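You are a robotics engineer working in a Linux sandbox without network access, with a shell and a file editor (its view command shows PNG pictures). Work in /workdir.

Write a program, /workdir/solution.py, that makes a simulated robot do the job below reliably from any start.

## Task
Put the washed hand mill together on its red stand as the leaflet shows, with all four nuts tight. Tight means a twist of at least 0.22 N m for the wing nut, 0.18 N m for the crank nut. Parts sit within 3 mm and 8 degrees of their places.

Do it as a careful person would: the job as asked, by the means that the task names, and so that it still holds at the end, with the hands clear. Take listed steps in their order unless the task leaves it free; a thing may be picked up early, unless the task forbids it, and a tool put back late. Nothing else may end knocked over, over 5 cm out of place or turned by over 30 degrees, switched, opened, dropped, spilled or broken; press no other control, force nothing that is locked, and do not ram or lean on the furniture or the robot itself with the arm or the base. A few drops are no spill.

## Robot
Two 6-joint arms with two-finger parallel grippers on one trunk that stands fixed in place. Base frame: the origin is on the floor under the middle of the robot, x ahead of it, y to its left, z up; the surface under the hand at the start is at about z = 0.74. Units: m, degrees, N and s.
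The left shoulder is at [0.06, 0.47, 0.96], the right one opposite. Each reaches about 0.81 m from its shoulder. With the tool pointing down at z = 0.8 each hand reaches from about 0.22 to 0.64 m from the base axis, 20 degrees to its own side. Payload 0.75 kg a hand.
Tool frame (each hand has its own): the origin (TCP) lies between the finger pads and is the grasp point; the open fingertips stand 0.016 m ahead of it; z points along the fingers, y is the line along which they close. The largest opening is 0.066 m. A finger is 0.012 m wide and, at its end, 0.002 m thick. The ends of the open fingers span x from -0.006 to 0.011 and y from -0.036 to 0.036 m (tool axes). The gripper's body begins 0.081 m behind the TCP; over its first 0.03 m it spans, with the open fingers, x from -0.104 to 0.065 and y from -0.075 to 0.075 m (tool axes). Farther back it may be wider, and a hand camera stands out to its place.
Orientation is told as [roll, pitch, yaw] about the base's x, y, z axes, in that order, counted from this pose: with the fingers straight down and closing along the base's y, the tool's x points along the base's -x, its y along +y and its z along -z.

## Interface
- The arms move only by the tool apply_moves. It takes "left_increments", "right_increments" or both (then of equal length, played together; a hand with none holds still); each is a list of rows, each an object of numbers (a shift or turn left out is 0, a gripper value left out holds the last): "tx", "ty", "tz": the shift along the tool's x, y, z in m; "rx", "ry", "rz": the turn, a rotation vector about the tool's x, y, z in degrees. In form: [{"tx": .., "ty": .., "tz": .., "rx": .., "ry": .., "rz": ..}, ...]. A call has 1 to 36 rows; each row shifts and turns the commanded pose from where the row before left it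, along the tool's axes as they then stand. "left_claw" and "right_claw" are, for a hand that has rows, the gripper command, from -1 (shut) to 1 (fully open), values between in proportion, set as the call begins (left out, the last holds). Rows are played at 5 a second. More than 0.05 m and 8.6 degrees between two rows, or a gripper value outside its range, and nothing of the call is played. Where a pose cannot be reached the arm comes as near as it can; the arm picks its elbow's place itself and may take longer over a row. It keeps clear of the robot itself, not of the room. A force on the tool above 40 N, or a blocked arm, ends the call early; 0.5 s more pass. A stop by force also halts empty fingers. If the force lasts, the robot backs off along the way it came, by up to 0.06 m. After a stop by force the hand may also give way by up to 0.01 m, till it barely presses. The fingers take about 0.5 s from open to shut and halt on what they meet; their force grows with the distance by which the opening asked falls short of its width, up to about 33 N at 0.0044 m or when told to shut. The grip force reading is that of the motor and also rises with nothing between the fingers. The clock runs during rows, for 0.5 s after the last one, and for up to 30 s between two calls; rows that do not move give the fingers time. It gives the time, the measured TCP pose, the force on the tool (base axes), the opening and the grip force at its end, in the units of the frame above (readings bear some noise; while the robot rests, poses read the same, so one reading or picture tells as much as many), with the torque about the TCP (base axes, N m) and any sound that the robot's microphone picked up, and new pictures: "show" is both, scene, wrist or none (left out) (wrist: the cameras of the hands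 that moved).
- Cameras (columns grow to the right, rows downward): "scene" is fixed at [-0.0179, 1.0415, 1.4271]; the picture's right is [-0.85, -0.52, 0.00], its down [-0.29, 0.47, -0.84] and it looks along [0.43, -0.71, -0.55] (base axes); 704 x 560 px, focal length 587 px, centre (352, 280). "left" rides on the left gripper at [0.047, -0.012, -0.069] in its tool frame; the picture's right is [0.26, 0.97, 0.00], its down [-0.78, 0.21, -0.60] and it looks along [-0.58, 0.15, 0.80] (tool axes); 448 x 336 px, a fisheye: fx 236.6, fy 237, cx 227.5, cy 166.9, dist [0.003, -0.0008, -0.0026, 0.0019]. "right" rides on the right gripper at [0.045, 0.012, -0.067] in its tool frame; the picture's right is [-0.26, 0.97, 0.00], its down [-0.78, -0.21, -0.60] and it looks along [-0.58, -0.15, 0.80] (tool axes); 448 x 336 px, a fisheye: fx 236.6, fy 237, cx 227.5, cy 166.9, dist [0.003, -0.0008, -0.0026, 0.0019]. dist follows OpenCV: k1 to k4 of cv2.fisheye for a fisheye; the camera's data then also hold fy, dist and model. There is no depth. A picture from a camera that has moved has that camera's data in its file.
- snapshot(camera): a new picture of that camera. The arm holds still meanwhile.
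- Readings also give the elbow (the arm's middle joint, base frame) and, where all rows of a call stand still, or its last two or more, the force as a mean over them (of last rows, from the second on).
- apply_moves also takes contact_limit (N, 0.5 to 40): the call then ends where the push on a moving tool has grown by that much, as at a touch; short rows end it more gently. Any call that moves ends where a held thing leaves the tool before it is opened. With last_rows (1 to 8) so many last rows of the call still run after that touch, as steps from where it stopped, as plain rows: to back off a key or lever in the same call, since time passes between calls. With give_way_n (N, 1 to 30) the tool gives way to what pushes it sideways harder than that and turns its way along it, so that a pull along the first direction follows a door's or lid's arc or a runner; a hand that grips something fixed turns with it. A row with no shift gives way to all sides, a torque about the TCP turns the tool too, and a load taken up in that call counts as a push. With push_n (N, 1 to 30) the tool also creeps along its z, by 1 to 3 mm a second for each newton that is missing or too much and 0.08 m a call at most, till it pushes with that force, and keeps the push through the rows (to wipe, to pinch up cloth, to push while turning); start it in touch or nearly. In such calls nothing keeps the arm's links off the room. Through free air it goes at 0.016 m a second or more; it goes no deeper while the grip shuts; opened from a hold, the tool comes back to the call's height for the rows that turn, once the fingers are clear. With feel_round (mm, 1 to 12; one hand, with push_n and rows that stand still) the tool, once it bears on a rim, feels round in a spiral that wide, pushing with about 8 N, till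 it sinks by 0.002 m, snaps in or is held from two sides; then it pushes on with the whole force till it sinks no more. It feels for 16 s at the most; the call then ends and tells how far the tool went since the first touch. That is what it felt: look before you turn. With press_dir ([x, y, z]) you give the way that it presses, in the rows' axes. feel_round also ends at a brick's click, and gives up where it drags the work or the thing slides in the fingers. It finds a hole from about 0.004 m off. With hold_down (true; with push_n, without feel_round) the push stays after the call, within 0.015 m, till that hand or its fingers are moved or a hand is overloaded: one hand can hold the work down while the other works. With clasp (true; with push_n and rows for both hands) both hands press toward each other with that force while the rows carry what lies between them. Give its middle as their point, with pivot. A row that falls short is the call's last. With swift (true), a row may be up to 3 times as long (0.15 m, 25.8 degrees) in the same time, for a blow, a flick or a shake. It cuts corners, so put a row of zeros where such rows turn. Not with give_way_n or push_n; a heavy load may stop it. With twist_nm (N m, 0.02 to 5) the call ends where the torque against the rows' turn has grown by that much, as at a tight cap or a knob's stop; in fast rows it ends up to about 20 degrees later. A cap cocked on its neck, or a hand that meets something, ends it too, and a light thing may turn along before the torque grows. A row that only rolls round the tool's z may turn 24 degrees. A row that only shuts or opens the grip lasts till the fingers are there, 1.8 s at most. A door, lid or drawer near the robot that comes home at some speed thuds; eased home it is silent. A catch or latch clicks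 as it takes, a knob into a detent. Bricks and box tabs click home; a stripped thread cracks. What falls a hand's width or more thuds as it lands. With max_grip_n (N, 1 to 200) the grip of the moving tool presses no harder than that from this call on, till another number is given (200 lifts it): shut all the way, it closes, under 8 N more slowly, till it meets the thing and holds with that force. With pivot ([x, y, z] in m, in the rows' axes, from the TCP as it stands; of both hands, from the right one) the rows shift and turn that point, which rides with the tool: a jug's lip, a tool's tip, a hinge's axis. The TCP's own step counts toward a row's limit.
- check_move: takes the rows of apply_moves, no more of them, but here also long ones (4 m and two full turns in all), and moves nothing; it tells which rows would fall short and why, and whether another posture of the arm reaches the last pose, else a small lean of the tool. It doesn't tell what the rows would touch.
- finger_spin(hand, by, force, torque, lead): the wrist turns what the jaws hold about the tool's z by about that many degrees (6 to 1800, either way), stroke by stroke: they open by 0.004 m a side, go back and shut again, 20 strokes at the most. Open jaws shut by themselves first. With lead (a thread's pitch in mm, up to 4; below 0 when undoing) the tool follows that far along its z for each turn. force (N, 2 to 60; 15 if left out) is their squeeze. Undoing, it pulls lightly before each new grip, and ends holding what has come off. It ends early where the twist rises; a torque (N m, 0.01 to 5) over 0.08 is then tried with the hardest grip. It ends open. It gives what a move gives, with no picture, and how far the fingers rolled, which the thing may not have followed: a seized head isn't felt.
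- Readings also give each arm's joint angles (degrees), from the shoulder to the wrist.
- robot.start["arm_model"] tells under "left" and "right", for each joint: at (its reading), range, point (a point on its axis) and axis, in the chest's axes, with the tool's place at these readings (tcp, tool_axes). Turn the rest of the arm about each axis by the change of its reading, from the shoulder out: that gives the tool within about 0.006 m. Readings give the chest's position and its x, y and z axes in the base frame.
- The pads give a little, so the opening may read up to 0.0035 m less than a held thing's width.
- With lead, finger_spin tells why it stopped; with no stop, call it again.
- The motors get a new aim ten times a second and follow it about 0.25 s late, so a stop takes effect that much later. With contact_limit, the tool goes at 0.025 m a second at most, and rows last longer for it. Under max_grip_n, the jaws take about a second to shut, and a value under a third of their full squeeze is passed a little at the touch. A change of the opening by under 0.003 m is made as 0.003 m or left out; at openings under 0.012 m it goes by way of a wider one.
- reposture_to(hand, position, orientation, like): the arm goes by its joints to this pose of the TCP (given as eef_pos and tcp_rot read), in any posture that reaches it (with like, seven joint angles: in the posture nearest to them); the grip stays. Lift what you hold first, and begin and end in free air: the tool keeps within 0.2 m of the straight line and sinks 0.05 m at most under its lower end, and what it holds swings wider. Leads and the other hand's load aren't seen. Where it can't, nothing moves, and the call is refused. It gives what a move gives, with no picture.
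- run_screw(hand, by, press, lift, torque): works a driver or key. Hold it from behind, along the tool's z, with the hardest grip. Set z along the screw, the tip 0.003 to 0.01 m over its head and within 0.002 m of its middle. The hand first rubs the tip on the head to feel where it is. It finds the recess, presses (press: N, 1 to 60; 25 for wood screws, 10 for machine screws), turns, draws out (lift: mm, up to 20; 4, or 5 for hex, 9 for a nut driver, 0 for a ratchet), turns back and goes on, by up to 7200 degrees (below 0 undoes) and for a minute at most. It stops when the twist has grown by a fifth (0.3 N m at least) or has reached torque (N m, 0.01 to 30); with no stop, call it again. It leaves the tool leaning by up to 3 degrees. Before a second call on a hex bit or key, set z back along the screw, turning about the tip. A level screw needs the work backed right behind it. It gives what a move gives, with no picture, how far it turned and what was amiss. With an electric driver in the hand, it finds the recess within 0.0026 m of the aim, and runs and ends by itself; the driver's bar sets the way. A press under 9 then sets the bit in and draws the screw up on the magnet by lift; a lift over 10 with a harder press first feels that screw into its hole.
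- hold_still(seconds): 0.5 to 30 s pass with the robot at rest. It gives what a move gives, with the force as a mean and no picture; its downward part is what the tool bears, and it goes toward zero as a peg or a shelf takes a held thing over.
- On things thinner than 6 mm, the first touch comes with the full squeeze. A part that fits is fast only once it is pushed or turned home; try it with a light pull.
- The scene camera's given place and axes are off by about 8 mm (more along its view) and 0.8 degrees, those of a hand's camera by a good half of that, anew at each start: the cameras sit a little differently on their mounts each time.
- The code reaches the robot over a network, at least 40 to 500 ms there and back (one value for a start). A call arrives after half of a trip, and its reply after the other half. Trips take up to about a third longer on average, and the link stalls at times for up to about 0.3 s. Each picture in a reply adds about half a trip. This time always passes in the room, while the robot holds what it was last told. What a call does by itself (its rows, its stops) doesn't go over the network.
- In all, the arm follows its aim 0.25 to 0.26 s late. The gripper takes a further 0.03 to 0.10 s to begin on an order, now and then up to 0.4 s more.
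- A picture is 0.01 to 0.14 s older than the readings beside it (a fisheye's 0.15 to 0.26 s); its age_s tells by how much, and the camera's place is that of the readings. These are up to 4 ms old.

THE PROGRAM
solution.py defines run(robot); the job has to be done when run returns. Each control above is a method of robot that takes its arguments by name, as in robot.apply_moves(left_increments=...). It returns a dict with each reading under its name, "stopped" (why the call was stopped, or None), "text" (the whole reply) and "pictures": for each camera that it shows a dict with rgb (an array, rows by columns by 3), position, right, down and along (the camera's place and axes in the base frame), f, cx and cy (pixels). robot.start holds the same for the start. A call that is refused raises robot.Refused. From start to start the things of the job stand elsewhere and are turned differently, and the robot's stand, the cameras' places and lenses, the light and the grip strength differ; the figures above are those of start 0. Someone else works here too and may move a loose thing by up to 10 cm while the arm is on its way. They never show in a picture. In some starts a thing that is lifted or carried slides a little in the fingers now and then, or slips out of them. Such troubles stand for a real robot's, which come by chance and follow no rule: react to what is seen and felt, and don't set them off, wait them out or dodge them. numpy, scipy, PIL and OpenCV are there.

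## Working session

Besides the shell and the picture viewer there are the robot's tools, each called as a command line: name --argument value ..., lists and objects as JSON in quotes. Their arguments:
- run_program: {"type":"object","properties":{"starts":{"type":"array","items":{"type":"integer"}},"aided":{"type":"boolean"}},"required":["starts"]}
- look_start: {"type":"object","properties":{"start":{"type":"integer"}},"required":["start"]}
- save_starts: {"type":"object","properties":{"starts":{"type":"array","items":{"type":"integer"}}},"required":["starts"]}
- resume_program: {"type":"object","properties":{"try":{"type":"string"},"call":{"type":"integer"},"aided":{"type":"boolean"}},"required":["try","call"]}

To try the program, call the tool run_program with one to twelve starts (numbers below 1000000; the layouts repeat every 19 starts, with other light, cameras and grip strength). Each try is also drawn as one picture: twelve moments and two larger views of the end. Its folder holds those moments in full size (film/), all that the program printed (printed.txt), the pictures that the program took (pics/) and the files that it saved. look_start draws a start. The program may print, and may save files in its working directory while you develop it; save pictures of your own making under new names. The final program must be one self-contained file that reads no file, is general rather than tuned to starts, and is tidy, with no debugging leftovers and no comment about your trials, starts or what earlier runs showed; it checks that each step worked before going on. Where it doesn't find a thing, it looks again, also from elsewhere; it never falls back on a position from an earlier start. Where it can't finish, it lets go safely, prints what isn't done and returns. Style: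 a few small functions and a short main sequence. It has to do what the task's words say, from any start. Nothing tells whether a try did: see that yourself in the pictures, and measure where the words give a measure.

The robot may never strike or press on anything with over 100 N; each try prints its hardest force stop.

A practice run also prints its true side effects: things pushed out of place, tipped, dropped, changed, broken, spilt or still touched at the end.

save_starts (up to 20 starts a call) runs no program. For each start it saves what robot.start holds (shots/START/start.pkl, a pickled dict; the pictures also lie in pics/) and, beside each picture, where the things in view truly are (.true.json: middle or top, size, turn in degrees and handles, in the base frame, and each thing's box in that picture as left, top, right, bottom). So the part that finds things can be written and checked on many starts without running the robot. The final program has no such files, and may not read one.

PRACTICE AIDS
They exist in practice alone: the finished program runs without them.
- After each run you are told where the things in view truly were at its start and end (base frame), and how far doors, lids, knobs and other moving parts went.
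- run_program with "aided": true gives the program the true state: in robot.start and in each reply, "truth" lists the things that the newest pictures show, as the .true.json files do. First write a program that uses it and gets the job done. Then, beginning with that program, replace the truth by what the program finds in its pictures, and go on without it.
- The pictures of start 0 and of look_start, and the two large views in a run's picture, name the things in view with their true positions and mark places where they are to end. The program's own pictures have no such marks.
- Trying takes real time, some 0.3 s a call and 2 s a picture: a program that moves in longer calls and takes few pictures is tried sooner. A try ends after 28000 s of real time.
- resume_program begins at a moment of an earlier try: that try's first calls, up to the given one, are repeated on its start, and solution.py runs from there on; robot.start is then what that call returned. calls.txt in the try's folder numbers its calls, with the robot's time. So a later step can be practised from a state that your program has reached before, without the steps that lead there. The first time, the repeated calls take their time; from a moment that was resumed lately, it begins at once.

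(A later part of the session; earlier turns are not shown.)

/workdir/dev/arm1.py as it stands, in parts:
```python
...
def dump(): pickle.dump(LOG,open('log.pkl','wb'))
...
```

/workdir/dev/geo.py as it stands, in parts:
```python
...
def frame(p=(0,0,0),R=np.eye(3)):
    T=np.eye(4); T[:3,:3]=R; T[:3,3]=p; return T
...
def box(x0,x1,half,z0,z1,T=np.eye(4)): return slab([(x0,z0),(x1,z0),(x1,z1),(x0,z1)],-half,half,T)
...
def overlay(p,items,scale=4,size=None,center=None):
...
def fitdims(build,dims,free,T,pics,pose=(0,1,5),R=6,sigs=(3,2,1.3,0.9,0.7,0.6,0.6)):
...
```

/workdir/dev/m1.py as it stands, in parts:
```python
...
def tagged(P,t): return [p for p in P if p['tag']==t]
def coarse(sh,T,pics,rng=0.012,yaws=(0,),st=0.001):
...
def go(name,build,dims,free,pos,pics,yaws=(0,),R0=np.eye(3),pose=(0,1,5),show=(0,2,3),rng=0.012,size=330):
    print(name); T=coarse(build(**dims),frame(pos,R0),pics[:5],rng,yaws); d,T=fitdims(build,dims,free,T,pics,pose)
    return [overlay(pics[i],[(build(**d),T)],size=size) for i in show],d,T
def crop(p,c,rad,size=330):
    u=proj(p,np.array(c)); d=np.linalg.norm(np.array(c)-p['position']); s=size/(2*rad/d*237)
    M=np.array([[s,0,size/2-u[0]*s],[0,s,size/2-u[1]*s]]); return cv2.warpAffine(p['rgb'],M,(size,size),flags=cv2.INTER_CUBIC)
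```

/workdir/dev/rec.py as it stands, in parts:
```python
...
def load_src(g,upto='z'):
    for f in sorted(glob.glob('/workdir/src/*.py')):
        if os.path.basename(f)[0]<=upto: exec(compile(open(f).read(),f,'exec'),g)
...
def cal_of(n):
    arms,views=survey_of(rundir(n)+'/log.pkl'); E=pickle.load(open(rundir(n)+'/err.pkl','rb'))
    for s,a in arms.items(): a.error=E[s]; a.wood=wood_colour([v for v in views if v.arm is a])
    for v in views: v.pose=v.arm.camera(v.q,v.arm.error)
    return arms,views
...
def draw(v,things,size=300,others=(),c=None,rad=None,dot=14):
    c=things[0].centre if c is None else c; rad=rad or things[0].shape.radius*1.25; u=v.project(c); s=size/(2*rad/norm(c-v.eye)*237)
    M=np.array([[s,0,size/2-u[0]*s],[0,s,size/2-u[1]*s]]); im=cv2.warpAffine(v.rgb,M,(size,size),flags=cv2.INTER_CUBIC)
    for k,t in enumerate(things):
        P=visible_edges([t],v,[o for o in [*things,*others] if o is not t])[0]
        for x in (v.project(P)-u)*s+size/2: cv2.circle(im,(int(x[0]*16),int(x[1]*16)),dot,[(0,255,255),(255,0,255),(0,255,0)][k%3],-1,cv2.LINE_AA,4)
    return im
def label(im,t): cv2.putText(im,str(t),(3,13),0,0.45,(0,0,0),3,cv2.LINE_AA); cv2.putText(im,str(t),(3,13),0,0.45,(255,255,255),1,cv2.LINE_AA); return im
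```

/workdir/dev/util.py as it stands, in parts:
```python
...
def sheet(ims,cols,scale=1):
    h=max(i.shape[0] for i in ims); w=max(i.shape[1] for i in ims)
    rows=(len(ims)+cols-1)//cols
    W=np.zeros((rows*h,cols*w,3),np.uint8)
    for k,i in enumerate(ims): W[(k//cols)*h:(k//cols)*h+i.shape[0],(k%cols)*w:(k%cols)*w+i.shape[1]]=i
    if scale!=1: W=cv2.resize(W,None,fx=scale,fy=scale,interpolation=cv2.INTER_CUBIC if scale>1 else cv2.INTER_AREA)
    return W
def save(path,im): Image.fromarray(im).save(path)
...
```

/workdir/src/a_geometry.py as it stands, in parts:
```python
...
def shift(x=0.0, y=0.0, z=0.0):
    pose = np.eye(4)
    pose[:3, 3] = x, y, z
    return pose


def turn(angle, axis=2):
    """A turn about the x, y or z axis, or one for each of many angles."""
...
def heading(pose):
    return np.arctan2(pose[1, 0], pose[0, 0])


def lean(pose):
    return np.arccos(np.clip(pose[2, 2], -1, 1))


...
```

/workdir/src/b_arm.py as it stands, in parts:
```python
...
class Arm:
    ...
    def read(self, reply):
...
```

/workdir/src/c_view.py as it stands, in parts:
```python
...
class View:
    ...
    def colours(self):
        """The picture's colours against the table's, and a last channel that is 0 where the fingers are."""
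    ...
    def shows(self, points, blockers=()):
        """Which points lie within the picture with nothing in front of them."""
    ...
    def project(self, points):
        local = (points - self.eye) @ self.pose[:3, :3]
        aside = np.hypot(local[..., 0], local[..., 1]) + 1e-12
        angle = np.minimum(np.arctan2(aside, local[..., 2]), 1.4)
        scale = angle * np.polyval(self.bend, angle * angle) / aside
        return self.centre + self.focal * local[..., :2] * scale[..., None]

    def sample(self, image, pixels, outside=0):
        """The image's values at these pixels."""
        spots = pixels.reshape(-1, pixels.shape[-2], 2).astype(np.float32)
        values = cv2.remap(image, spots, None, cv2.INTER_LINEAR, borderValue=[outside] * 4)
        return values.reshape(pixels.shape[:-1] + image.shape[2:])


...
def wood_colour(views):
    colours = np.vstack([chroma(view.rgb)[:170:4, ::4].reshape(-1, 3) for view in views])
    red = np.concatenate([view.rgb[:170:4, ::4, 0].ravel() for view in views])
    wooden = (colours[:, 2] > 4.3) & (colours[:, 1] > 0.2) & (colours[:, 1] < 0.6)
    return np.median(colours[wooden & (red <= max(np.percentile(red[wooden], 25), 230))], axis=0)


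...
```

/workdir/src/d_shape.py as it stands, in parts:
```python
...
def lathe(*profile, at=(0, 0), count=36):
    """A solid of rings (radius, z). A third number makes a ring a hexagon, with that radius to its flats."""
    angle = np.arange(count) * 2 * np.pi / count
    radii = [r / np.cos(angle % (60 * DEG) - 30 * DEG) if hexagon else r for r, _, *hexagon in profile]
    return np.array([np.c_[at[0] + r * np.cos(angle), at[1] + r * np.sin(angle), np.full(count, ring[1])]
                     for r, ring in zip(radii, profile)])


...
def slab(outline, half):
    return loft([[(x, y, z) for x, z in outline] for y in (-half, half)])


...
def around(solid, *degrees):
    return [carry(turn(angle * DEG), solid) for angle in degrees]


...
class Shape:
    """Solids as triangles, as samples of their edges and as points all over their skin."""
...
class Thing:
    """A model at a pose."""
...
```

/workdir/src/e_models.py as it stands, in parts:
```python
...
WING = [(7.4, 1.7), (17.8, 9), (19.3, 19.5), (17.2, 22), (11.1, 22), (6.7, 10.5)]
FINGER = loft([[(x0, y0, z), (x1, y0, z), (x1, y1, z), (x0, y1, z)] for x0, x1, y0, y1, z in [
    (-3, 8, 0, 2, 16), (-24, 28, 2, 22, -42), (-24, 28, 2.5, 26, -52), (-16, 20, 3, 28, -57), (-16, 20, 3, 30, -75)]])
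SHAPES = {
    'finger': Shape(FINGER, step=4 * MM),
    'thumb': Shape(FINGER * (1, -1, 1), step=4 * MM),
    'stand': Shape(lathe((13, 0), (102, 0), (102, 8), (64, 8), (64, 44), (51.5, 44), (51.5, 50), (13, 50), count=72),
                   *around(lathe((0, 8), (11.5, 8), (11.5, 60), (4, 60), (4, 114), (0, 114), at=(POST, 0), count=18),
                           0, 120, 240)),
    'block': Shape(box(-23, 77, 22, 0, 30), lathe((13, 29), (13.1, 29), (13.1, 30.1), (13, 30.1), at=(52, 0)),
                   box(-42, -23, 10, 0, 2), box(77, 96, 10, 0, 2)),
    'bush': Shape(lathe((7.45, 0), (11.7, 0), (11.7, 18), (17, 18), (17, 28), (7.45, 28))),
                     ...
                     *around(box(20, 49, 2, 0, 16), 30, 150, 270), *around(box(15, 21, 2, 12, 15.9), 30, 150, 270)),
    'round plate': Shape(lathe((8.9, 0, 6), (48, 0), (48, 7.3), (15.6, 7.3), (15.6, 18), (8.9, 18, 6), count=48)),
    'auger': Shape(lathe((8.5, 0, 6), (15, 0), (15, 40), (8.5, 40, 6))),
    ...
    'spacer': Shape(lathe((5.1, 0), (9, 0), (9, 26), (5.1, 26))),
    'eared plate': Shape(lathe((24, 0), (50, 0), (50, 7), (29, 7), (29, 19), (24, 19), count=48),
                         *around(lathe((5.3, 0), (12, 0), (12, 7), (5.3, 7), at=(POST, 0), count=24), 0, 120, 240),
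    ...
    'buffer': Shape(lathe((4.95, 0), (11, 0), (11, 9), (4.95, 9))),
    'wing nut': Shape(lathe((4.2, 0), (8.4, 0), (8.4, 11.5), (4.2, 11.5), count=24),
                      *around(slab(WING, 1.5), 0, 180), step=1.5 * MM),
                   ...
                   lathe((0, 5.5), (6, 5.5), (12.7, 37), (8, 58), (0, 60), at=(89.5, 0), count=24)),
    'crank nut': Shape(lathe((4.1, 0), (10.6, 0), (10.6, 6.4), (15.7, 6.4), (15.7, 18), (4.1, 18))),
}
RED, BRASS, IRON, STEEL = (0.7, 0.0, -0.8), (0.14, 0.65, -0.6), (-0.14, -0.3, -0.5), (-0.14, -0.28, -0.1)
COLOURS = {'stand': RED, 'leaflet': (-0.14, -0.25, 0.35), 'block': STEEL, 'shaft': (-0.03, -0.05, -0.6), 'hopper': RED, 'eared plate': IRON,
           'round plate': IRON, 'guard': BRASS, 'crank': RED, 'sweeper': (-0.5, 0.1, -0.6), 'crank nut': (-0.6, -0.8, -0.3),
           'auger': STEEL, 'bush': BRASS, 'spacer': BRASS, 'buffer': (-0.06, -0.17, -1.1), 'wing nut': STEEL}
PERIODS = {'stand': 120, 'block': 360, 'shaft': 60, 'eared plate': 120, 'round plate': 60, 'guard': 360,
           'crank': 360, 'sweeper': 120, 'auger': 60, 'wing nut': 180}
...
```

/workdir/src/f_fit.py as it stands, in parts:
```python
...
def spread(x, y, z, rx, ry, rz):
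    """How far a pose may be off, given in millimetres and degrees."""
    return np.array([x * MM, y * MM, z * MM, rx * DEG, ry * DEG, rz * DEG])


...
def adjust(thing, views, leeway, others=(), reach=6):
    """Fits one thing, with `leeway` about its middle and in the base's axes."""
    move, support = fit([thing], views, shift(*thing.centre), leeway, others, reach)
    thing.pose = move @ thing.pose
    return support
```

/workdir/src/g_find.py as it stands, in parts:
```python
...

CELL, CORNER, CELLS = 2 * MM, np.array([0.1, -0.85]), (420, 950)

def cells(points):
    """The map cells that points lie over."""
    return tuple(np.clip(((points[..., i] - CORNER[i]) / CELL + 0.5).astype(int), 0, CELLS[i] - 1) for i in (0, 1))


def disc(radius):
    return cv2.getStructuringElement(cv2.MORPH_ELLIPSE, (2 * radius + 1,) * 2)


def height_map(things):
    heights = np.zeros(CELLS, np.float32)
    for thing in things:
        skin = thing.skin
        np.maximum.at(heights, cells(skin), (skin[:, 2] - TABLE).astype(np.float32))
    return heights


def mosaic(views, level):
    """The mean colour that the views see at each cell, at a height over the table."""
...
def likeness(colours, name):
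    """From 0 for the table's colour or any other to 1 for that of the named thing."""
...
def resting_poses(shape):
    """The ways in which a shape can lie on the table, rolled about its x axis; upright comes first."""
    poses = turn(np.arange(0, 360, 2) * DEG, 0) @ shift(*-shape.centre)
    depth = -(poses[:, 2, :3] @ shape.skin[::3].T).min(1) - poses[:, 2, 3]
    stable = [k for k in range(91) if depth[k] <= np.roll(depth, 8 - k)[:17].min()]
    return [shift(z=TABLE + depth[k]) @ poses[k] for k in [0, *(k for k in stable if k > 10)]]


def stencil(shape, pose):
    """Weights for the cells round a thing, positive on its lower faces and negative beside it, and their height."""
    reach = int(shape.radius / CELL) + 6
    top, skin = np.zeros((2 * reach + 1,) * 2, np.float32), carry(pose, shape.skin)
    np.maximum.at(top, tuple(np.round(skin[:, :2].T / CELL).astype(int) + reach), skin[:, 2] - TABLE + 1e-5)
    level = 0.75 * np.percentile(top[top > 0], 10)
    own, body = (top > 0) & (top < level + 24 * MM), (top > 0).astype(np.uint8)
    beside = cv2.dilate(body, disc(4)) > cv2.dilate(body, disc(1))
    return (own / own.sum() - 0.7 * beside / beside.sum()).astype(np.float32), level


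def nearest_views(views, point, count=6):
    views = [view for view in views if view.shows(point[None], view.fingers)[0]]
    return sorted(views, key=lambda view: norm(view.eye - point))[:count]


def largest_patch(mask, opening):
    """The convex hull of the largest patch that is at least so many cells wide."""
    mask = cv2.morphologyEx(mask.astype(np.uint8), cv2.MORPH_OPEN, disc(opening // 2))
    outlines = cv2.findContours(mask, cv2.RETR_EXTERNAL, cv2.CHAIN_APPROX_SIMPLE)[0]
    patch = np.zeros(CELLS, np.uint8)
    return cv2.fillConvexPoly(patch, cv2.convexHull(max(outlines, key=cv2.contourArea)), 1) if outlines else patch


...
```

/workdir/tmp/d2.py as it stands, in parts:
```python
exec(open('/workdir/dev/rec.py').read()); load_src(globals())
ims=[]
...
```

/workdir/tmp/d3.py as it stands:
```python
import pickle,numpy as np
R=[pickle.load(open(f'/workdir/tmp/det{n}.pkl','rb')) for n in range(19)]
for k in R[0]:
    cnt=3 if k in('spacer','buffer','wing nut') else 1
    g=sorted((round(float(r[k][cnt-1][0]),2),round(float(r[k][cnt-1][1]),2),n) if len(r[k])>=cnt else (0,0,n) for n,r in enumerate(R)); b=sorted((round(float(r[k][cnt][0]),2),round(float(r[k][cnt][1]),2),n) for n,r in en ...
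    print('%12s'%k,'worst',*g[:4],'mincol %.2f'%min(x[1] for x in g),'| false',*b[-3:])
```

View /workdir/tmp/a.png

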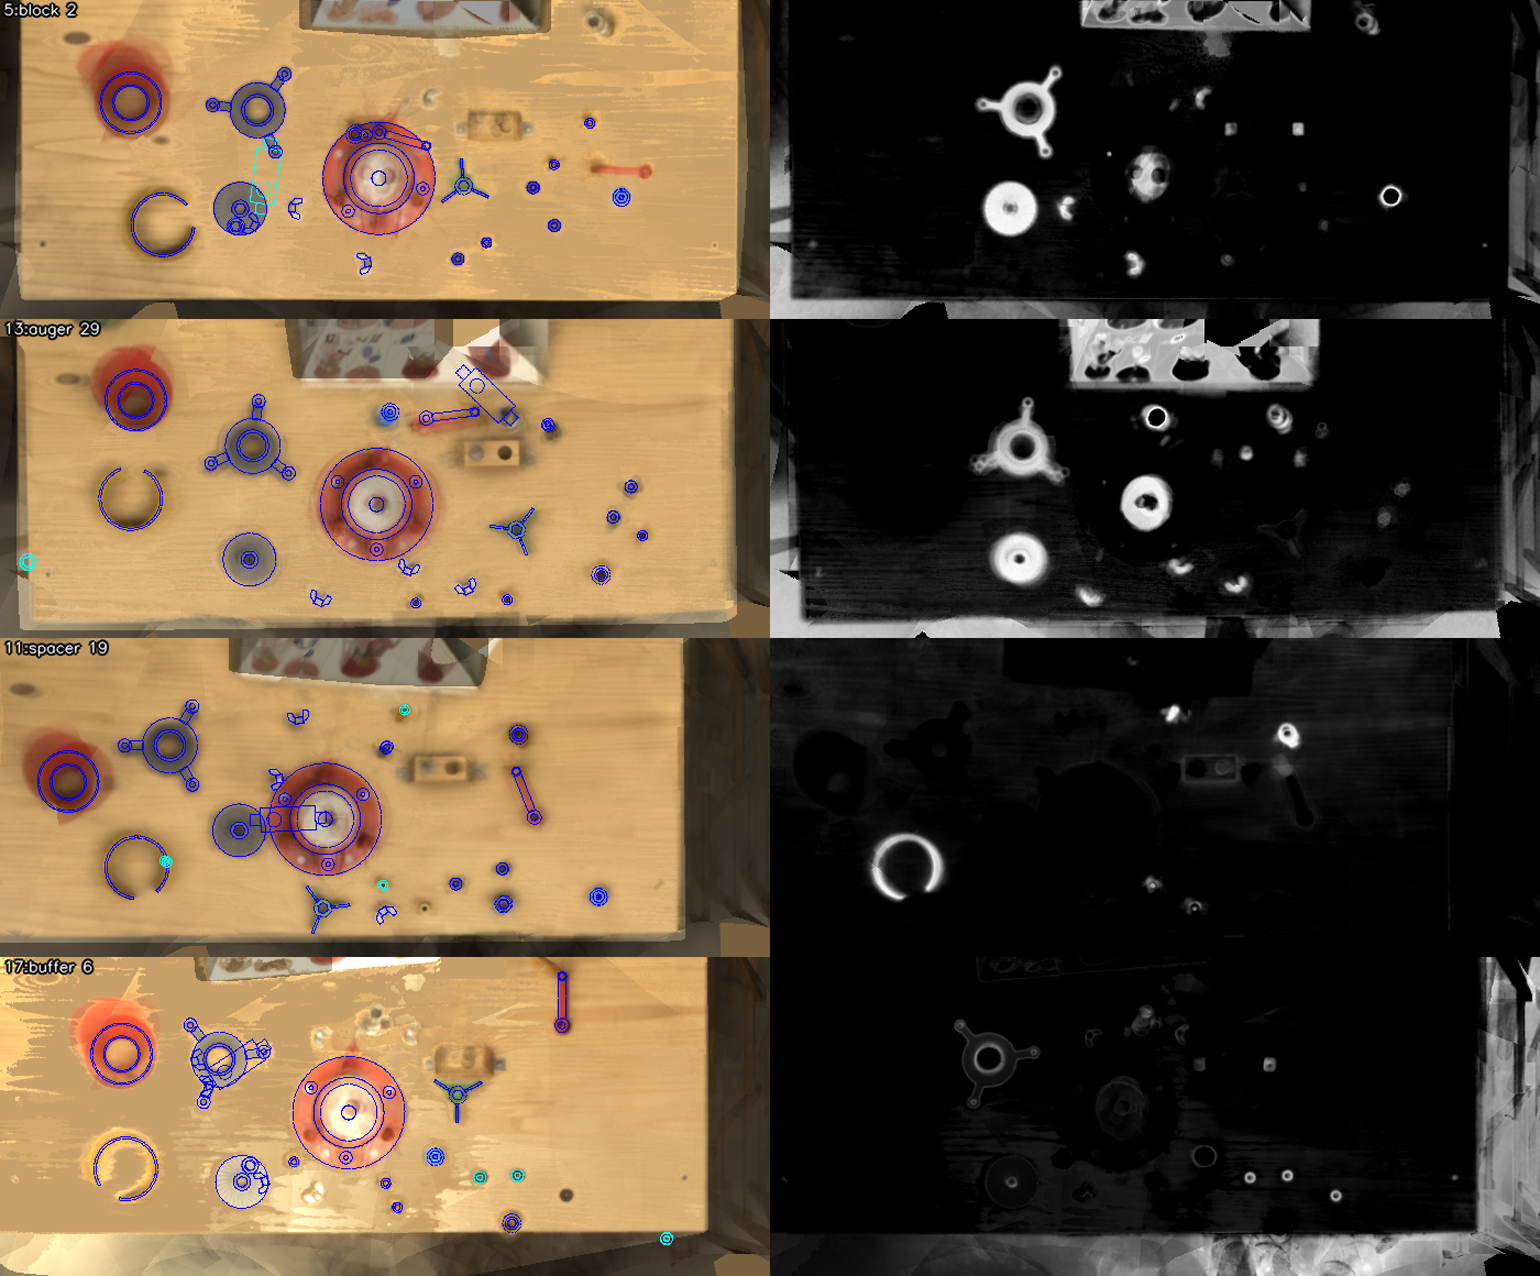

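```bash
cd /workdir && cat > tmp/f6.py <<'E'
exec(open('/workdir/dev/m1.py').read())
c=lambda r,a:(r*np.cos(np.radians(a)),r*np.sin(np.radians(a)))
def stand(rb,zb,rd,zd,rf,zf,rh,R,rp,zp,rs,zs,Rb,ab,ab2,hb,x1,za,zc,w,hw):
    wall=[(x1,zc),(-60,za),(-60,za+hw),(x1,zc+hw)]
    return Shape(lathe([(rh,zb),(rh+.1,0),(rb,0),(rb,zb),(rd,zb),(rd,zd),(rf,zd),(rf,zf),(rh,zf)],72),
      *[lathe([(0,zb),(rp,zb),(rp,zp),(rs,zp),(rs,zs),(0,zs)],18,c(R,a)) for a in(0,120,240)],
      *[lathe([(0,zb),(6,zb),(6,zb+hb),(0,zb+hb)],12,c(Rb,a)) for a in(ab,-ab,ab2,-ab2)],
      slab([(x1,zc),(-60,za),(-60,za+2),(x1,zc+2)],-w,w),slab(wall,w,w+2),slab(wall,-w-2,-w),step=0.003)
d=dict(rb=102,zb=8,rd=64,zd=44,rf=51.5,zf=50,rh=13,R=82,rp=11.5,zp=60,rs=4,zs=114,Rb=88,ab=60,ab2=150,hb=4,x1=-100,za=38,zc=22,w=19,hw=12)
P=tagged(PL,'stand')
T=frame([0.45,0.26,0.74]); T=coarse(stand(**d),T,P[:6],0.03,(0,),0.002)
d,T=fitdims(stand,d,list(d),T,P,R=10,sigs=(4,4,3,2,1.3,0.9,0.7,0.6,0.6))
ims=[overlay(P[i],[(stand(**d),T)],size=500) for i in (0,2,4)]+[crop(P[i],T[:3,3]+[-0.08,0,0.03],0.05,500) for i in (0,2,4)]
save('tmp/a.png',sheet(ims,3))
def block(x0,x1,w,h,xh,rh,t,tw,tz): return Shape(box(x0,x1,w,0,h),lathe([(rh,h-0.01),(rh+.01,h-0.01),(rh+0.01,h+0.01),(rh,h+0.01)],24,(xh,0)),box(x0-t,x0,tw,0,tz),box(x1,x1+t,tw,0,tz))
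d=dict(x0=-23,x1=77,w=22,h=30,xh=52,rh=13,t=19,tw=10,tz=2); go('block',block,d,list(d)[1:],[0.54,0.079,0.74],tagged(PL,'shaft'),(-90,),show=(0,),rng=0.008,size=400)
E
python3 tmp/f6.py
```

```text
  pose [0.4514 0.2664 0.74  ] yaw 0.6 tilt 0.0 support 0.71 rms 0.47 {'rb': 102.11, 'zb': 5.45, 'rd': 63.98, 'zd': 44.0, 'rf': 51.51, 'zf': 49.9, 'rh': 13.03, 'R': 82.08, 'rp': 11.48, 'zp': 59.8, 'rs': 3.64, 'zs': 113.76, 'Rb': 85.91, 'ab': 59.95, 'ab2': 149.9, 'hb': 7.68, 'x1': -100.26, 'za': 43.68, 'zc': 28.23, 'w': 16.53, 'hw': 14.35}
block
  pose [0.5434 0.0844 0.74  ] yaw -89.4 tilt 0.0 support 0.77 rms 0.32 {'x1': 76.8, 'w': 22.03, 'h': 29.81, 'xh': 52.05, 'rh': 12.9, 't': 21.33, 'tw': 11.02, 'tz': 3.03}
```

View /workdir/tmp/a.png

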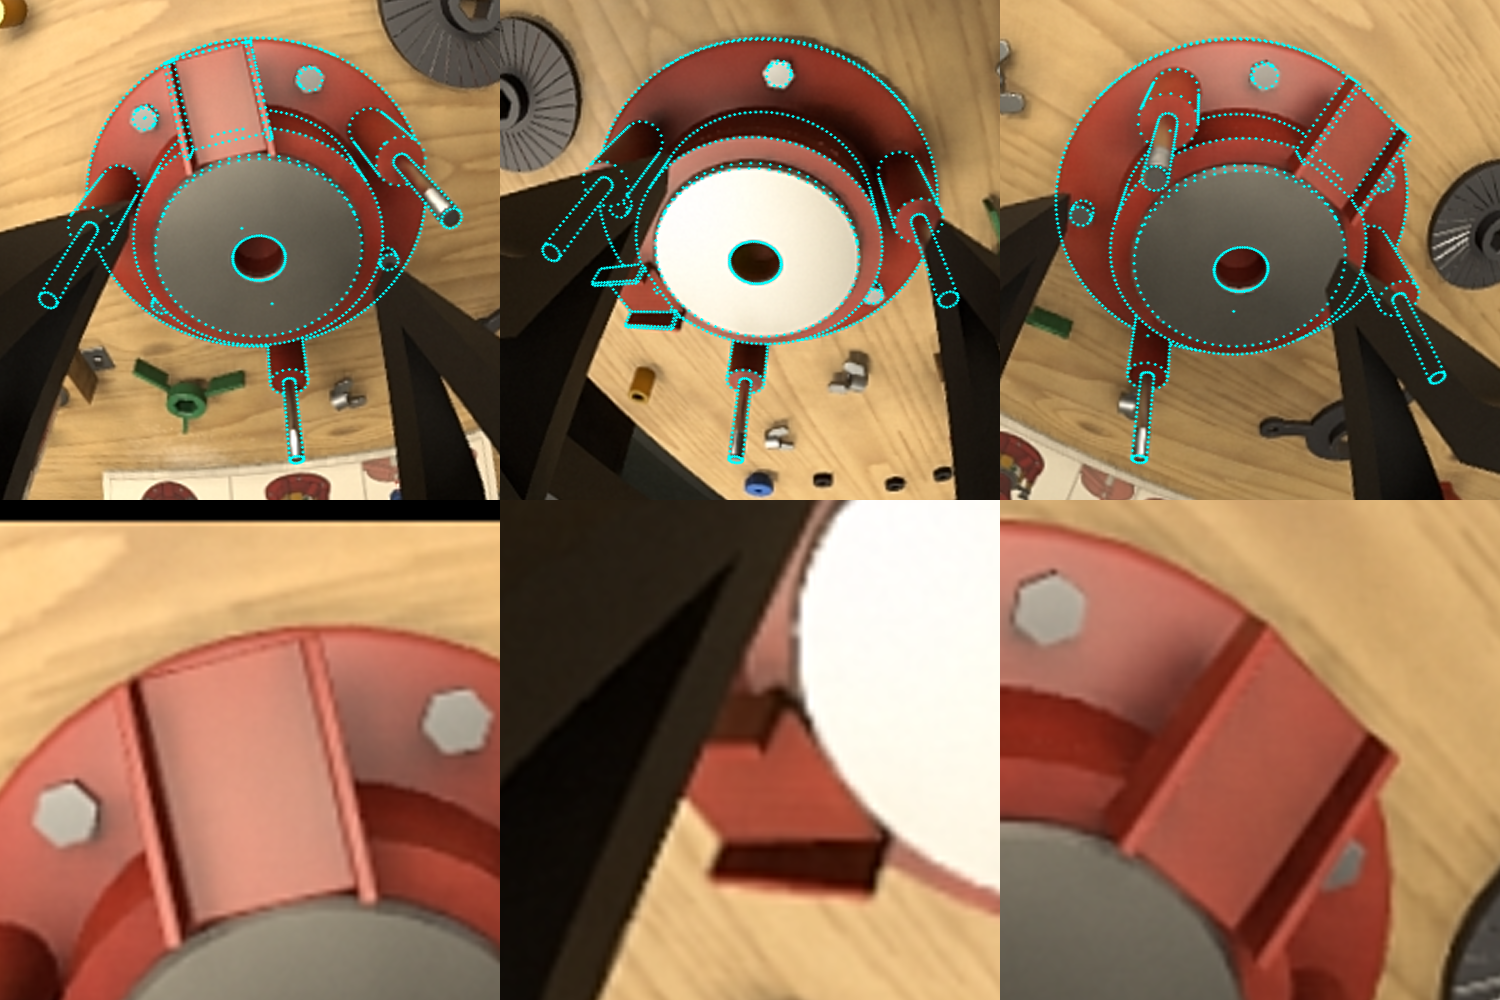

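```bash
cd /workdir && python3 - <<'E'
s=open('src/e_models.py').read()
s=s.replace('''                           0, 120, 240)),
    'block\'''','''                           0, 120, 240),
                   *around(lathe((0, 8), (6.2, 8), (6.2, 13), (0, 13), at=(86, 0), count=12), 60, 150, 210, 300),
                   slab([(-100, 28), (-52, 47), (-52, 49), (-100, 30)], 16.5), CHUTE + (0, 17.5, 0), CHUTE - (0, 17.5, 0)),
    'block\'''')
s=s.replace("FINGER = loft","CHUTE = slab([(-100, 28), (-52, 47), (-52, 61), (-100, 42.5)], 1)\nFINGER = loft")
s=s.replace("box(-42, -23, 10, 0, 2), box(77, 96, 10, 0, 2)","box(-44.3, -23, 11, 0, 3), box(77, 98.3, 11, 0, 3)")
s=s.replace("'stand': 120,","'stand': 360,")
open('src/e_models.py','w').write(s)
s=open('src/c_view.py').read()
s=s.replace('''    return np.median(colours[wooden & (red <= max(np.percentile(red[wooden], 25), 230))], axis=0)
''','''    unclipped = wooden & (red <= max(np.percentile(red[wooden], 25), 230))
    return np.array([*np.median(colours[unclipped, :2], axis=0), np.median(colours[wooden, 2])])
''')
open('src/c_view.py','w').write(s)
s=open('src/g_find.py').read()
s=s.replace("0.7 * beside","1.1 * beside")
s=s[:s.index("def largest_patch")]+'''def leaflet_heights(views):
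    """The heights of the leaflet, which leans back from its foot behind the work."""
    paper = (likeness(mosaic(views, 0), 'leaflet') > 0.5) & (np.indices(CELLS)[0] * CELL + CORNER[0] > 0.55)
    paper = cv2.morphologyEx(cv2.morphologyEx(paper.astype(np.uint8), cv2.MORPH_CLOSE, disc(4)), cv2.MORPH_OPEN, disc(7))
    outlines, foot = cv2.findContours(paper, cv2.RETR_EXTERNAL, cv2.CHAIN_APPROX_SIMPLE)[0], np.zeros(CELLS, np.uint8)
    if outlines:
        cv2.fillConvexPoly(foot, cv2.convexHull(max(outlines, key=cv2.contourArea)), 1)
    behind = np.maximum.accumulate(cv2.dilate(foot, np.ones((5, 31), np.uint8)), 0)
    return np.minimum(np.cumsum(behind, 0) * CELL * 1.8, 0.28).astype(np.float32)


def colour_share(thing, views, others):
    """How much of what the views show of a thing has its colour."""
    skin, shares = thing.skin[::len(thing.shape.skin) // 300], []
    for view in views:
        shown = skin[view.shows(skin, [*view.fingers, thing, *others])]
        if len(shown):
            shares += list(likeness(view.sample(view.colours, view.project(shown))[:, :3], thing.name))
    return np.mean(shares) if shares else 0.0


def weigh(thing, views, others, rough=4):
    """Fits a thing that may be some millimetres off, and tells how well the pictures then bear it out."""
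    tilt = min(0.8 * MM / thing.shape.radius ** 2, 4)
    adjust(thing, views, spread(rough, rough, 2, tilt / 4, tilt / 4, 10), others)
    support = adjust(thing, views, spread(2, 2, 2, tilt, tilt, 5), others, 3)
    return support * min(colour_share(thing, views, others) / PLAINNESS.get(thing.name, 0.25), 1)


def best_turn(thing, views, others, degrees):
    """Turns a thing about its own axis to whichever of these angles the pictures bear out best."""
    trials = []
    for angle in degrees:
        turned = Thing(thing.name, thing.pose @ turn(angle * DEG))
        move, support = fit([turned], views, turned.pose, spread(1, 1, 0.3, 0.1, 0.1, 6), others, 4)
        trials.append((support, move @ turned.pose))
    thing.pose = max(trials, key=lambda trial: trial[0])[1]


class Search:
    """Looks for things in a set of views: first by their colour as seen from above, then by their edges."""

    def __init__(self, views, area):
        self.views, self.area, self.mosaics = views, area, {}

    def hints(self, name, rest, free):
        """Likely poses of a thing that lies in this way, with their scores."""
        shape = SHAPES[name]
        level = round(stencil(shape, rest)[1] / (7 * MM))
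        if level not in self.mosaics:
            self.mosaics[level] = mosaic(self.views, level * 7 * MM)
        like = likeness(self.mosaics[level], name) * free
        period = PERIODS.get(name, 1) if abs(rest[2, 2]) > 0.99 else 360
        best, yaws = np.zeros(CELLS, np.float32), np.zeros(CELLS)
        for yaw in np.arange(0, period * DEG, min(15 * DEG, 8 * MM / shape.radius)):
            score = cv2.filter2D(like, -1, stencil(shape, turn(yaw) @ rest)[0], borderType=cv2.BORDER_CONSTANT)
            yaws[score > best] = yaw
            best = np.maximum(best, score)
        peaks = map(tuple, np.argwhere((best == cv2.dilate(best, disc(5))) & (best > 0.06)))
        return [(best[c], shift(*(CORNER + np.array(c) * CELL)) @ turn(yaws[c]) @ rest) for c in peaks]

    def trials(self, name, pose, others):
        """The thing fitted from a hint: as it is, turned where its colour hides its turn, and perched on something."""
        thing = Thing(name, pose)
        views = nearest_views(self.views, thing.centre)
        others = [other for other in others if norm(other.centre - thing.centre) < 0.25]
        if name == 'stand':
            weigh(thing, views, others)
            best_turn(thing, views[:3], others, range(0, 120, 10))
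            best_turn(thing, views, others, (0, 120, 240))
        second = pose @ shift(x=54 * MM) @ turn(np.pi) if name == 'block' else shift(z=8 * MM) @ pose
        for thing in (thing, Thing(name, second)):
            yield weigh(thing, views, others), thing

    def find(self, name, count, others, fallen=False):
        """Up to `count` things of one name that are not among the others."""
        alike = [other for other in others if likeness(np.array(COLOURS[other.name]), name) > 0.4]
        free = self.area & (height_map(others) < 12 * MM) & (cv2.dilate(height_map(alike), disc(2)) == 0)
        rests = resting_poses(SHAPES[name])
        rests = rests if fallen else rests[name == 'wing nut':][:1]
        hints = sorted((hint for rest in rests for hint in self.hints(name, rest, free)), key=lambda hint: -hint[0])
        found = []
        for _, pose in hints[:(count + 5) * len(rests)]:
            for merit, thing in self.trials(name, pose, others):
                found.append((merit, thing))
                if merit > SURE:
                    break
            found.sort(key=lambda entry: -entry[0])
            found = [entry for k, entry in enumerate(found)
                     if all(norm(entry[1].centre - better.centre) > 14 * MM for _, better in found[:k])]
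            if sum(merit > SURE for merit, _ in found) >= count and not fallen:
                break
        self.last = found
        return [thing for merit, thing in found[:count] if merit > LIKELY]
'''
s=s.replace("CELL, CORNER, CELLS =","SURE, LIKELY = 0.58, 0.4\nPLAINNESS = {'block': 0.01, 'shaft': 0.05, 'stand': 0.1}\nCELL, CORNER, CELLS =")
open('src/g_find.py','w').write(s)
E
cat > tmp/d1.py <<'E'
exec(open('/workdir/dev/rec.py').read()); load_src(globals())
for n in map(int,sys.argv[1:]):
    arms,views=cal_of(n); t0=time.time(); leaf=leaflet_heights(views); X=np.indices(CELLS)[0]*CELL+CORNER[0]; S=Search(views,(leaf==0)&(X>0.22)); found=[]; res={}
    for k in ('stand','hopper','eared plate','round plate','guard','block','crank','sweeper','crank nut','auger','bush','spacer','buffer','wing nut'):
        cnt=3 if k in('spacer','buffer','wing nut') else 1
        f=S.find(k,cnt,found); L=S.last
        if k=='bush' and L[0][0]<SURE: f=S.find(k,cnt,found,True); L=S.last
        found+=f; res[k]=[(s,lean(t.pose)/DEG,t.pose) for s,t in L]
        if k=='block': found.append(Thing('shaft',f[0].pose@shift(z=4*MM))) if f else 0
    pickle.dump(res,open(f'tmp/det{n}.pkl','wb')); print(n,'%.0fs'%(time.time()-t0),'yaw',[round(heading(res[k][0][2])/DEG,1) for k in('stand','block')],end='; ')
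E
export OMP_NUM_THREADS=1 OPENBLAS_NUM_THREADS=1; time (python3 tmp/d1.py 0 1 2 3 4 5 6 7 8 & python3 tmp/d1.py 9 10 11 12 13 14 15 16 17 18; wait) | sed 's/np.float64//g'; echo; python3 tmp/d3.py
```

```text
0 14s yaw [(0.2), (-89.7)]; 1 14s yaw [(0.3), (-89.5)]; 2 15s yaw [(-0.6), (-90.4)]; 3 17s yaw [(0.0), (-89.8)]; 4 18s yaw [(-0.2), (-90.0)]; 5 15s yaw [(-0.1), (-90.1)]; 6 14s yaw [(0.2), (-89.8)]; 7 15s yaw [(-0.3), (-90.3)]; 8 14s yaw [(-0.1), (-90.0)]; 9 14s yaw [(-0.3), (-90.2)]; 10 14s yaw [(-0.2), (-90.1)]; 11 16s yaw [(0.2), (-89.6)]; 12 15s yaw [(0.2), (-89.6)]; 13 15s yaw [(0.7), (46.7)]; 14 14s yaw [(0.7), (-89.0)]; 15 15s yaw [(-0.4), (-90.4)]; 16 15s yaw [(-0.2), (-90.1)]; 17 16s yaw [(0.3), (-89.8)]; 18 14s yaw [(-0.2), (-90.1)]; 
       stand worst (0.66, 0.16, 9) (0.66, 0.23, 0) (0.67, 0.15, 11) (0.67, 0.19, 18) mincol 0.03 | false
      hopper worst (0.64, 0.39, 11) (0.66, 0.25, 8) (0.67, 0.16, 9) (0.68, 0.2, 14) mincol 0.08 | false (0.2, 0.36, 15) (0.23, 0.27, 3) (0.27, 0.22, 12)
 eared plate worst (0.58, 0.06, 11) (0.59, 0.04, 0) (0.59, 0.09, 15) (0.6, 0.02, 7) mincol 0.02 | false (0.24, 0.12, 11)
 round plate worst (0.69, 0.36, 4) (0.7, 0.52, 11) (0.72, 0.33, 0) (0.73, 0.19, 9) mincol 0.12 | false
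       guard worst (0.69, 0.15, 18) (0.7, 0.08, 3) (0.7, 0.19, 15) (0.71, 0.15, 7) mincol 0.01 | false
       block worst (0.28, 0.07, 13) (0.63, 0.08, 4) (0.64, 0.25, 8) (0.65, 0.14, 9) mincol 0.06 | false (0.32, 0.13, 6) (0.32, 0.14, 1) (0.36, 0.05, 16)
       crank worst (0.6, 0.41, 4) (0.61, 0.35, 3) (0.62, 0.06, 8) (0.63, 0.11, 1) mincol 0.03 | false (0.06, 0.03, 16)
     sweeper worst (0.58, 0.34, 2) (0.58, 0.36, 4) (0.59, 0.06, 11) (0.61, 0.23, 8) mincol 0.06 | false (0.32, 0.2, 2) (0.34, 0.18, 4)
   crank nut worst (0.79, 1.17, 8) (0.8, 4.37, 9) (0.8, 4.37, 14) (0.81, 3.48, 2) mincol 0.67 | false
       auger worst (0.24, 1.94, 17) (0.33, 1.51, 5) (0.34, 1.66, 12) (0.36, 4.37, 7) mincol 0.49 | false (0.32, 2.0, 13) (0.32, 3.33, 7) (0.4, 3.53, 4)
        bush worst (0.57, 75.11, 4) (0.62, 6.38, 2) (0.63, 3.73, 16) (0.65, 1.52, 1) mincol 0.45 | false (0.3, 174.23, 4) (0.39, 166.26, 3)
      spacer worst (0.64, 1.15, 0) (0.65, 1.15, 15) (0.67, 0.34, 17) (0.67, 0.51, 12) mincol 0.10 | false (0.16, 6.63, 11)
      buffer worst (0.55, 5.9, 7) (0.64, 14.87, 3) (0.65, 14.14, 4) (0.67, 18.01, 18) mincol 0.80 | false (0.52, 14.87, 7) (0.57, 8.16, 17)
    wing nut worst (0.51, 87.18, 11) (0.52, 90.57, 18) (0.55, 87.66, 7) (0.55, 91.4, 15) mincol 87.18 | false (0.36, 87.61, 11) (0.37, 90.73, 7) (0.52, 92.36, 18)
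real	2m31.296s
user	4m46.466s
sys	0m1.608s
```

```bash
cd /workdir && cat > tmp/d4.py <<'E'
exec(open('/workdir/dev/rec.py').read()); load_src(globals())
ims=[]
for a in sys.argv[1:]:
    n,k,*i=a.split(':'); n=int(n); arms,views=cal_of(n); R=pickle.load(open(f'tmp/det{n}.pkl','rb')); s,_,p=R[k][int(i[0]) if i else 0]; t=Thing(k,p)
    ims+=[label(draw(v,[t],195,rad=t.shape.radius*1.7,dot=8),a+' %.2f'%s) for v in nearest_views(views,t.centre,4)]
save('tmp/a.png',sheet(ims,8))
E
python3 tmp/d4.py 17:auger 5:auger 12:auger 7:auger 4:auger:1 13:auger 18:"wing nut":2 18:"wing nut":3 11:"wing nut":2 7:buffer:2 7:buffer:3 17:buffer:3
```

```text
(no output)
```

View /workdir/tmp/a.png

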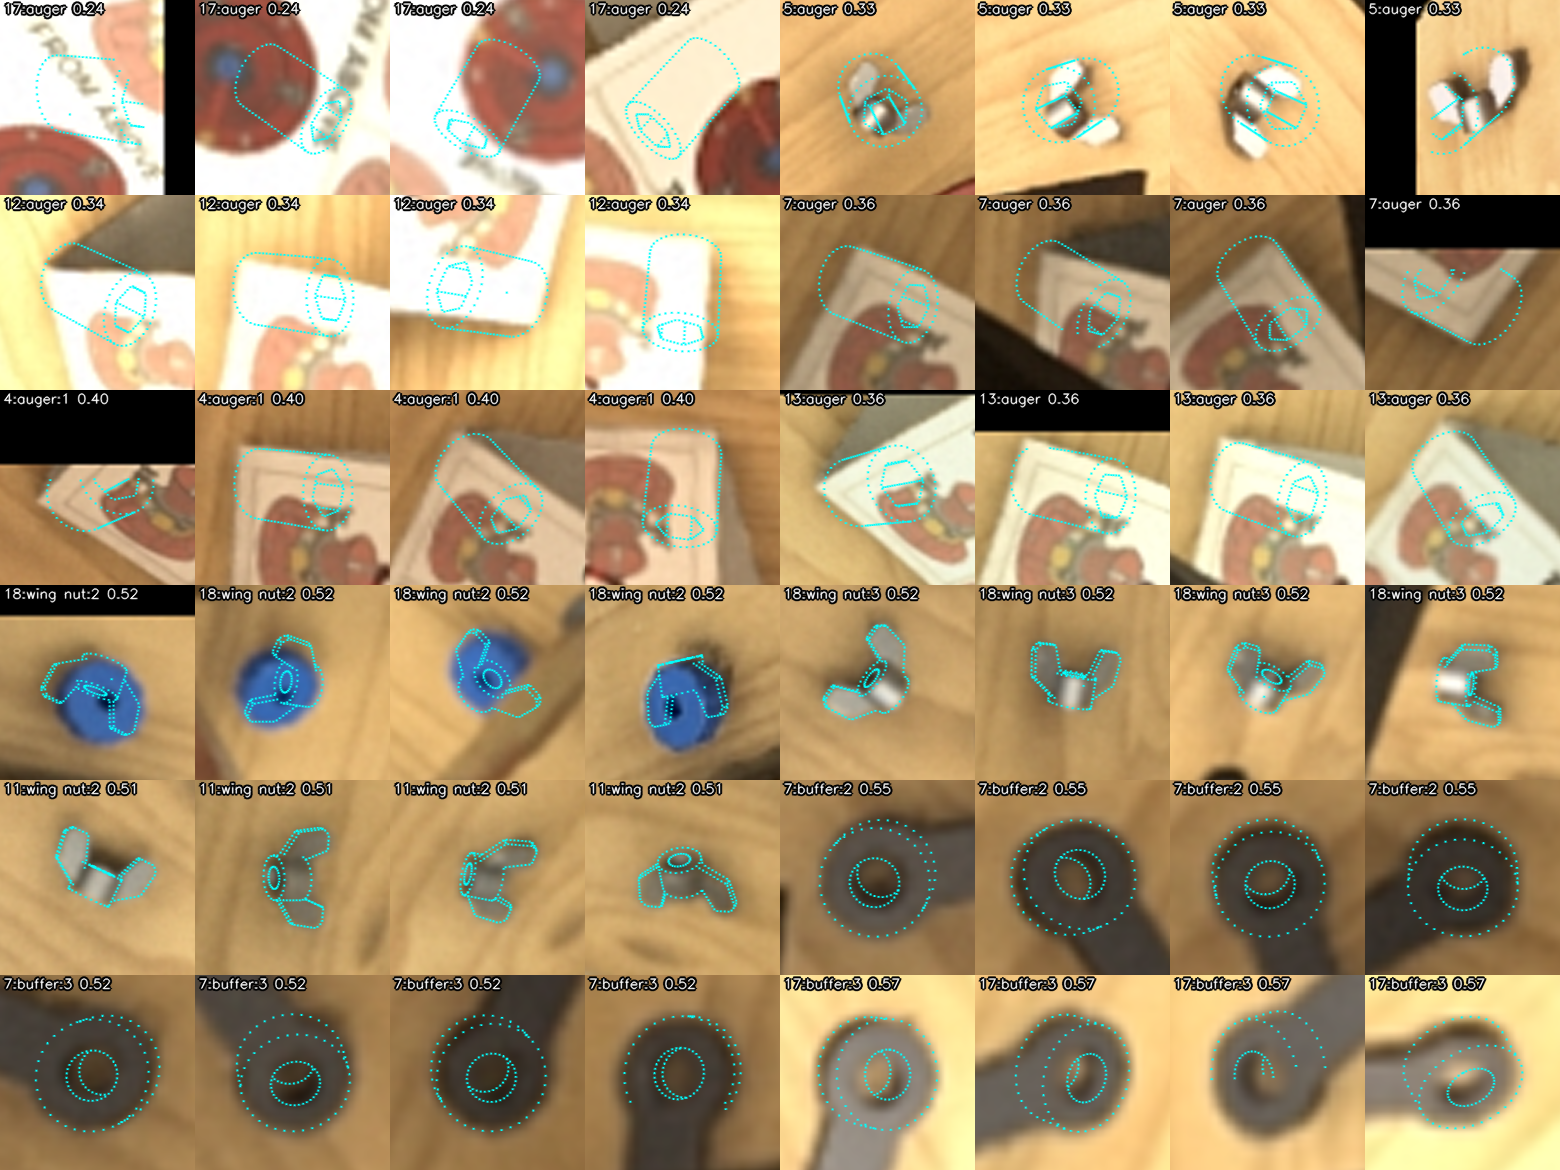

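```bash
cd /workdir && python3 - <<'E'
s=open('src/g_find.py').read()
a=s.index("def leaflet_heights"); b=s.index("def colour_share")
s=s[:a]+'''def leaflet_heights(views, things):
    """The heights of the leaflet, which leans back from its foot behind the stand."""
    colours, (x, y) = mosaic(views, 0), np.indices(CELLS) * CELL + (CORNER - things[0].pose[:2, 3])[:, None, None]
    paper = (colours[..., 1] < -0.14) & (colours[..., 2] > -0.5) & (x > 0.12) & (abs(y) < 0.5) & (height_map(things) == 0)
    paper = cv2.morphologyEx(paper.astype(np.uint8), cv2.MORPH_OPEN, disc(2))
    outlines, foot = cv2.findContours(paper, cv2.RETR_EXTERNAL, cv2.CHAIN_APPROX_SIMPLE)[0], np.zeros(CELLS, np.uint8)
    outlines = [outline for outline in outlines if cv2.arcLength(outline, True) * CELL > 0.3]
    if outlines:
        cv2.fillConvexPoly(foot, cv2.convexHull(np.vstack(outlines)), 1)
    behind = np.maximum.accumulate(cv2.dilate(foot, np.ones((5, 31), np.uint8)), 0)
    return np.minimum(np.cumsum(behind, 0) * CELL * 1.8, 0.28).astype(np.float32)


'''+s[b:]
a=s.index("def weigh"); b=s.index("def best_turn")
s=s[:a]+'''def weigh(thing, views, others, heights):
    """Fits a thing that may be some millimetres off, and tells how well the pictures then bear it out.
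    It may tilt only where it lies on its side or over something else."""
    adjust(thing, views, spread(4, 4, 2, 0.1, 0.1, 10), others)
    loose = lean(thing.pose) % np.pi > 10 * DEG or heights[cells(thing.skin)].any()
    tilt = min(1.2 * MM / thing.shape.radius ** 2, 4) if loose else 0.02
    support = adjust(thing, views, spread(2, 2, 2, tilt, tilt, 5), others, 3)
    buried = np.mean(thing.skin[:, 2] - TABLE < heights[cells(thing.skin)] - 3 * MM)
    return support * min(colour_share(thing, views, others) / PLAINNESS.get(thing.name, 0.25), 1) * (1 - buried) ** 2


'''+s[b:]
s=s.replace("def trials(self, name, pose, others):","def trials(self, name, pose, others, heights):").replace("weigh(thing, views, others)\n            best","weigh(thing, views, others, heights)\n            best").replace("yield weigh(thing, views, others), thing","yield weigh(thing, views, others, heights), thing")
s=s.replace("        free = self.area & (height_map(others) < 12 * MM) &","        heights = height_map(others)\n        free = self.area & (heights < 12 * MM) &").replace("self.trials(name, pose, others)","self.trials(name, pose, others, heights)").replace("(count + 5) * len(rests)","(count + 10) * len(rests)")
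s=s.replace("        second = pose","        if name == 'auger':\n            adjust(thing, views, spread(4, 4, 2, 0.1, 0.1, 10), others)\n            best_turn(thing, views, others, (0, 20, 40))\n        second = pose")
open('src/g_find.py','w').write(s)
s=open('src/e_models.py').read()
s=s.replace(" 'leaflet': (-0.14, -0.25, 0.35),","")
open('src/e_models.py','w').write(s)
E
cat > tmp/d1.py <<'E'
exec(open('/workdir/dev/rec.py').read()); load_src(globals())
for n in map(int,sys.argv[1:]):
    arms,views=cal_of(n); t0=time.time(); X=np.indices(CELLS)[0]*CELL+CORNER[0]; S=Search(views,(X>0.22)&(X<0.8)); found=[]; res={}
    for k in ('stand','hopper','eared plate','round plate','guard','crank','sweeper','crank nut','block','bush','spacer','buffer','wing nut','auger'):
        cnt=3 if k in('spacer','buffer','wing nut') else 1
        if k=='crank': leaf=leaflet_heights(views,found); S.area&=cv2.dilate(leaf,disc(8))==0
        f=S.find(k,cnt,found); L=S.last
        if k=='bush' and L[0][0]<SURE: f=S.find(k,cnt,found,True); L=S.last
        found+=f; res[k]=[(s,lean(t.pose)/DEG,t.pose) for s,t in L]
        if k=='block': found.append(Thing('shaft',f[0].pose@shift(z=4*MM))) if f else 0
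    pickle.dump(res,open(f'tmp/det{n}.pkl','wb')); pickle.dump(([(t.name,t.pose) for t in found],leaf),open(f'tmp/found{n}.pkl','wb')); print(n,'%.0fs'%(time.time()-t0),len(found),end='; ')
E
cat > tmp/d5.py <<'E'
exec(open('/workdir/dev/rec.py').read()); load_src(globals())
ims=[]
for n in range(19):
    F,leaf=pickle.load(open(f'tmp/found{n}.pkl','rb')); H=np.maximum(leaf,height_map([Thing(*f) for f in F])); im=cv2.applyColorMap(np.clip(np.sqrt(H/0.2)*255,0,255).astype(np.uint8),cv2.COLORMAP_TURBO)[...,::-1]
    ims.append(label(np.ascontiguousarray(im[::-1,::-1][70:360,100:760]),n))
save('tmp/a.png',sheet(ims,4,0.6))
E
export OMP_NUM_THREADS=1 OPENBLAS_NUM_THREADS=1; time (python3 tmp/d1.py 0 1 2 3 4 5 6 7 8 & python3 tmp/d1.py 9 10 11 12 13 14 15 16 17 18; wait) | sed 's/np.float64//g'; echo; python3 tmp/d3.py; python3 tmp/d5.py
```

```text
0 14s 21; 1 14s 21; 2 17s 21; 3 19s 21; 4 22s 21; 5 16s 21; 6 14s 21; 7 18s 19; 8 16s 21; 9 14s 21; 10 14s 21; 11 19s 21; 12 16s 21; 13 16s 21; 14 14s 21; 15 15s 21; 16 15s 21; 17 15s 21; 18 16s 21; 
       stand worst (0.66, 0.16, 9) (0.66, 0.24, 0) (0.67, 0.16, 11) (0.67, 0.19, 18) mincol 0.04 | false
      hopper worst (0.64, 0.22, 11) (0.65, 0.16, 8) (0.66, 0.09, 9) (0.68, 0.29, 18) mincol 0.04 | false (0.2, 0.03, 7) (0.2, 0.08, 3) (0.27, 0.05, 12)
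 eared plate worst (0.58, 0.06, 11) (0.59, 0.05, 0) (0.59, 0.09, 15) (0.6, 0.03, 7) mincol 0.03 | false (0.22, 0.08, 11)
 round plate worst (0.69, 0.09, 4) (0.7, 0.08, 11) (0.72, 0.05, 0) (0.73, 0.04, 9) mincol 0.02 | false
       guard worst (0.69, 0.09, 18) (0.7, 0.04, 3) (0.7, 0.11, 15) (0.71, 0.07, 7) mincol 0.01 | false
       crank worst (0.59, 0.27, 4) (0.6, 0.04, 8) (0.61, 0.25, 3) (0.63, 0.07, 1) mincol 0.02 | false (0.07, 0.03, 16)
     sweeper worst (0.57, 0.05, 2) (0.58, 0.06, 4) (0.59, 0.01, 11) (0.6, 0.01, 14) mincol 0.01 | false (0.15, 0.04, 2) (0.18, 0.01, 4)
   crank nut worst (0.76, 0.01, 4) (0.79, 0.01, 18) (0.8, 0.01, 8) (0.8, 0.02, 10) mincol 0.01 | false
       block worst (0.63, 0.03, 4) (0.64, 0.14, 8) (0.65, 0.07, 9) (0.65, 0.08, 14) mincol 0.03 | false (0.22, 0.09, 10) (0.24, 0.07, 3) (0.25, 0.05, 13)
        bush worst (0.57, 75.12, 4) (0.61, 0.02, 2) (0.63, 0.0, 16) (0.65, 0.03, 1) mincol 0.00 | false (0.3, 169.77, 4) (0.35, 164.44, 3)
      spacer worst (0.64, 0.03, 0) (0.65, 0.02, 15) (0.67, 0.01, 12) (0.67, 0.03, 1) mincol 0.00 | false (0.19, 0.0, 11)
      buffer worst (0.19, 0.01, 7) (0.63, 0.0, 4) (0.65, 0.0, 14) (0.65, 0.01, 8) mincol 0.00 | false (0.11, 9.41, 17) (0.12, 0.0, 5) (0.17, 0.0, 7)
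    wing nut worst (0.52, 85.47, 11) (0.53, 92.85, 18) (0.55, 86.94, 7) (0.55, 91.91, 15) mincol 85.47 | false (0.47, 79.59, 7) (0.47, 83.41, 18) (0.49, 81.29, 15)
       auger worst (0.18, 0.01, 7) (0.5, 0.25, 5) (0.55, 0.16, 4) (0.57, 0.07, 8) mincol 0.01 | false (0.23, 0.02, 18) (0.3, 0.01, 13) (0.33, 0.04, 12)
real	2m36.015s
user	5m3.634s
sys	0m1.024s
```

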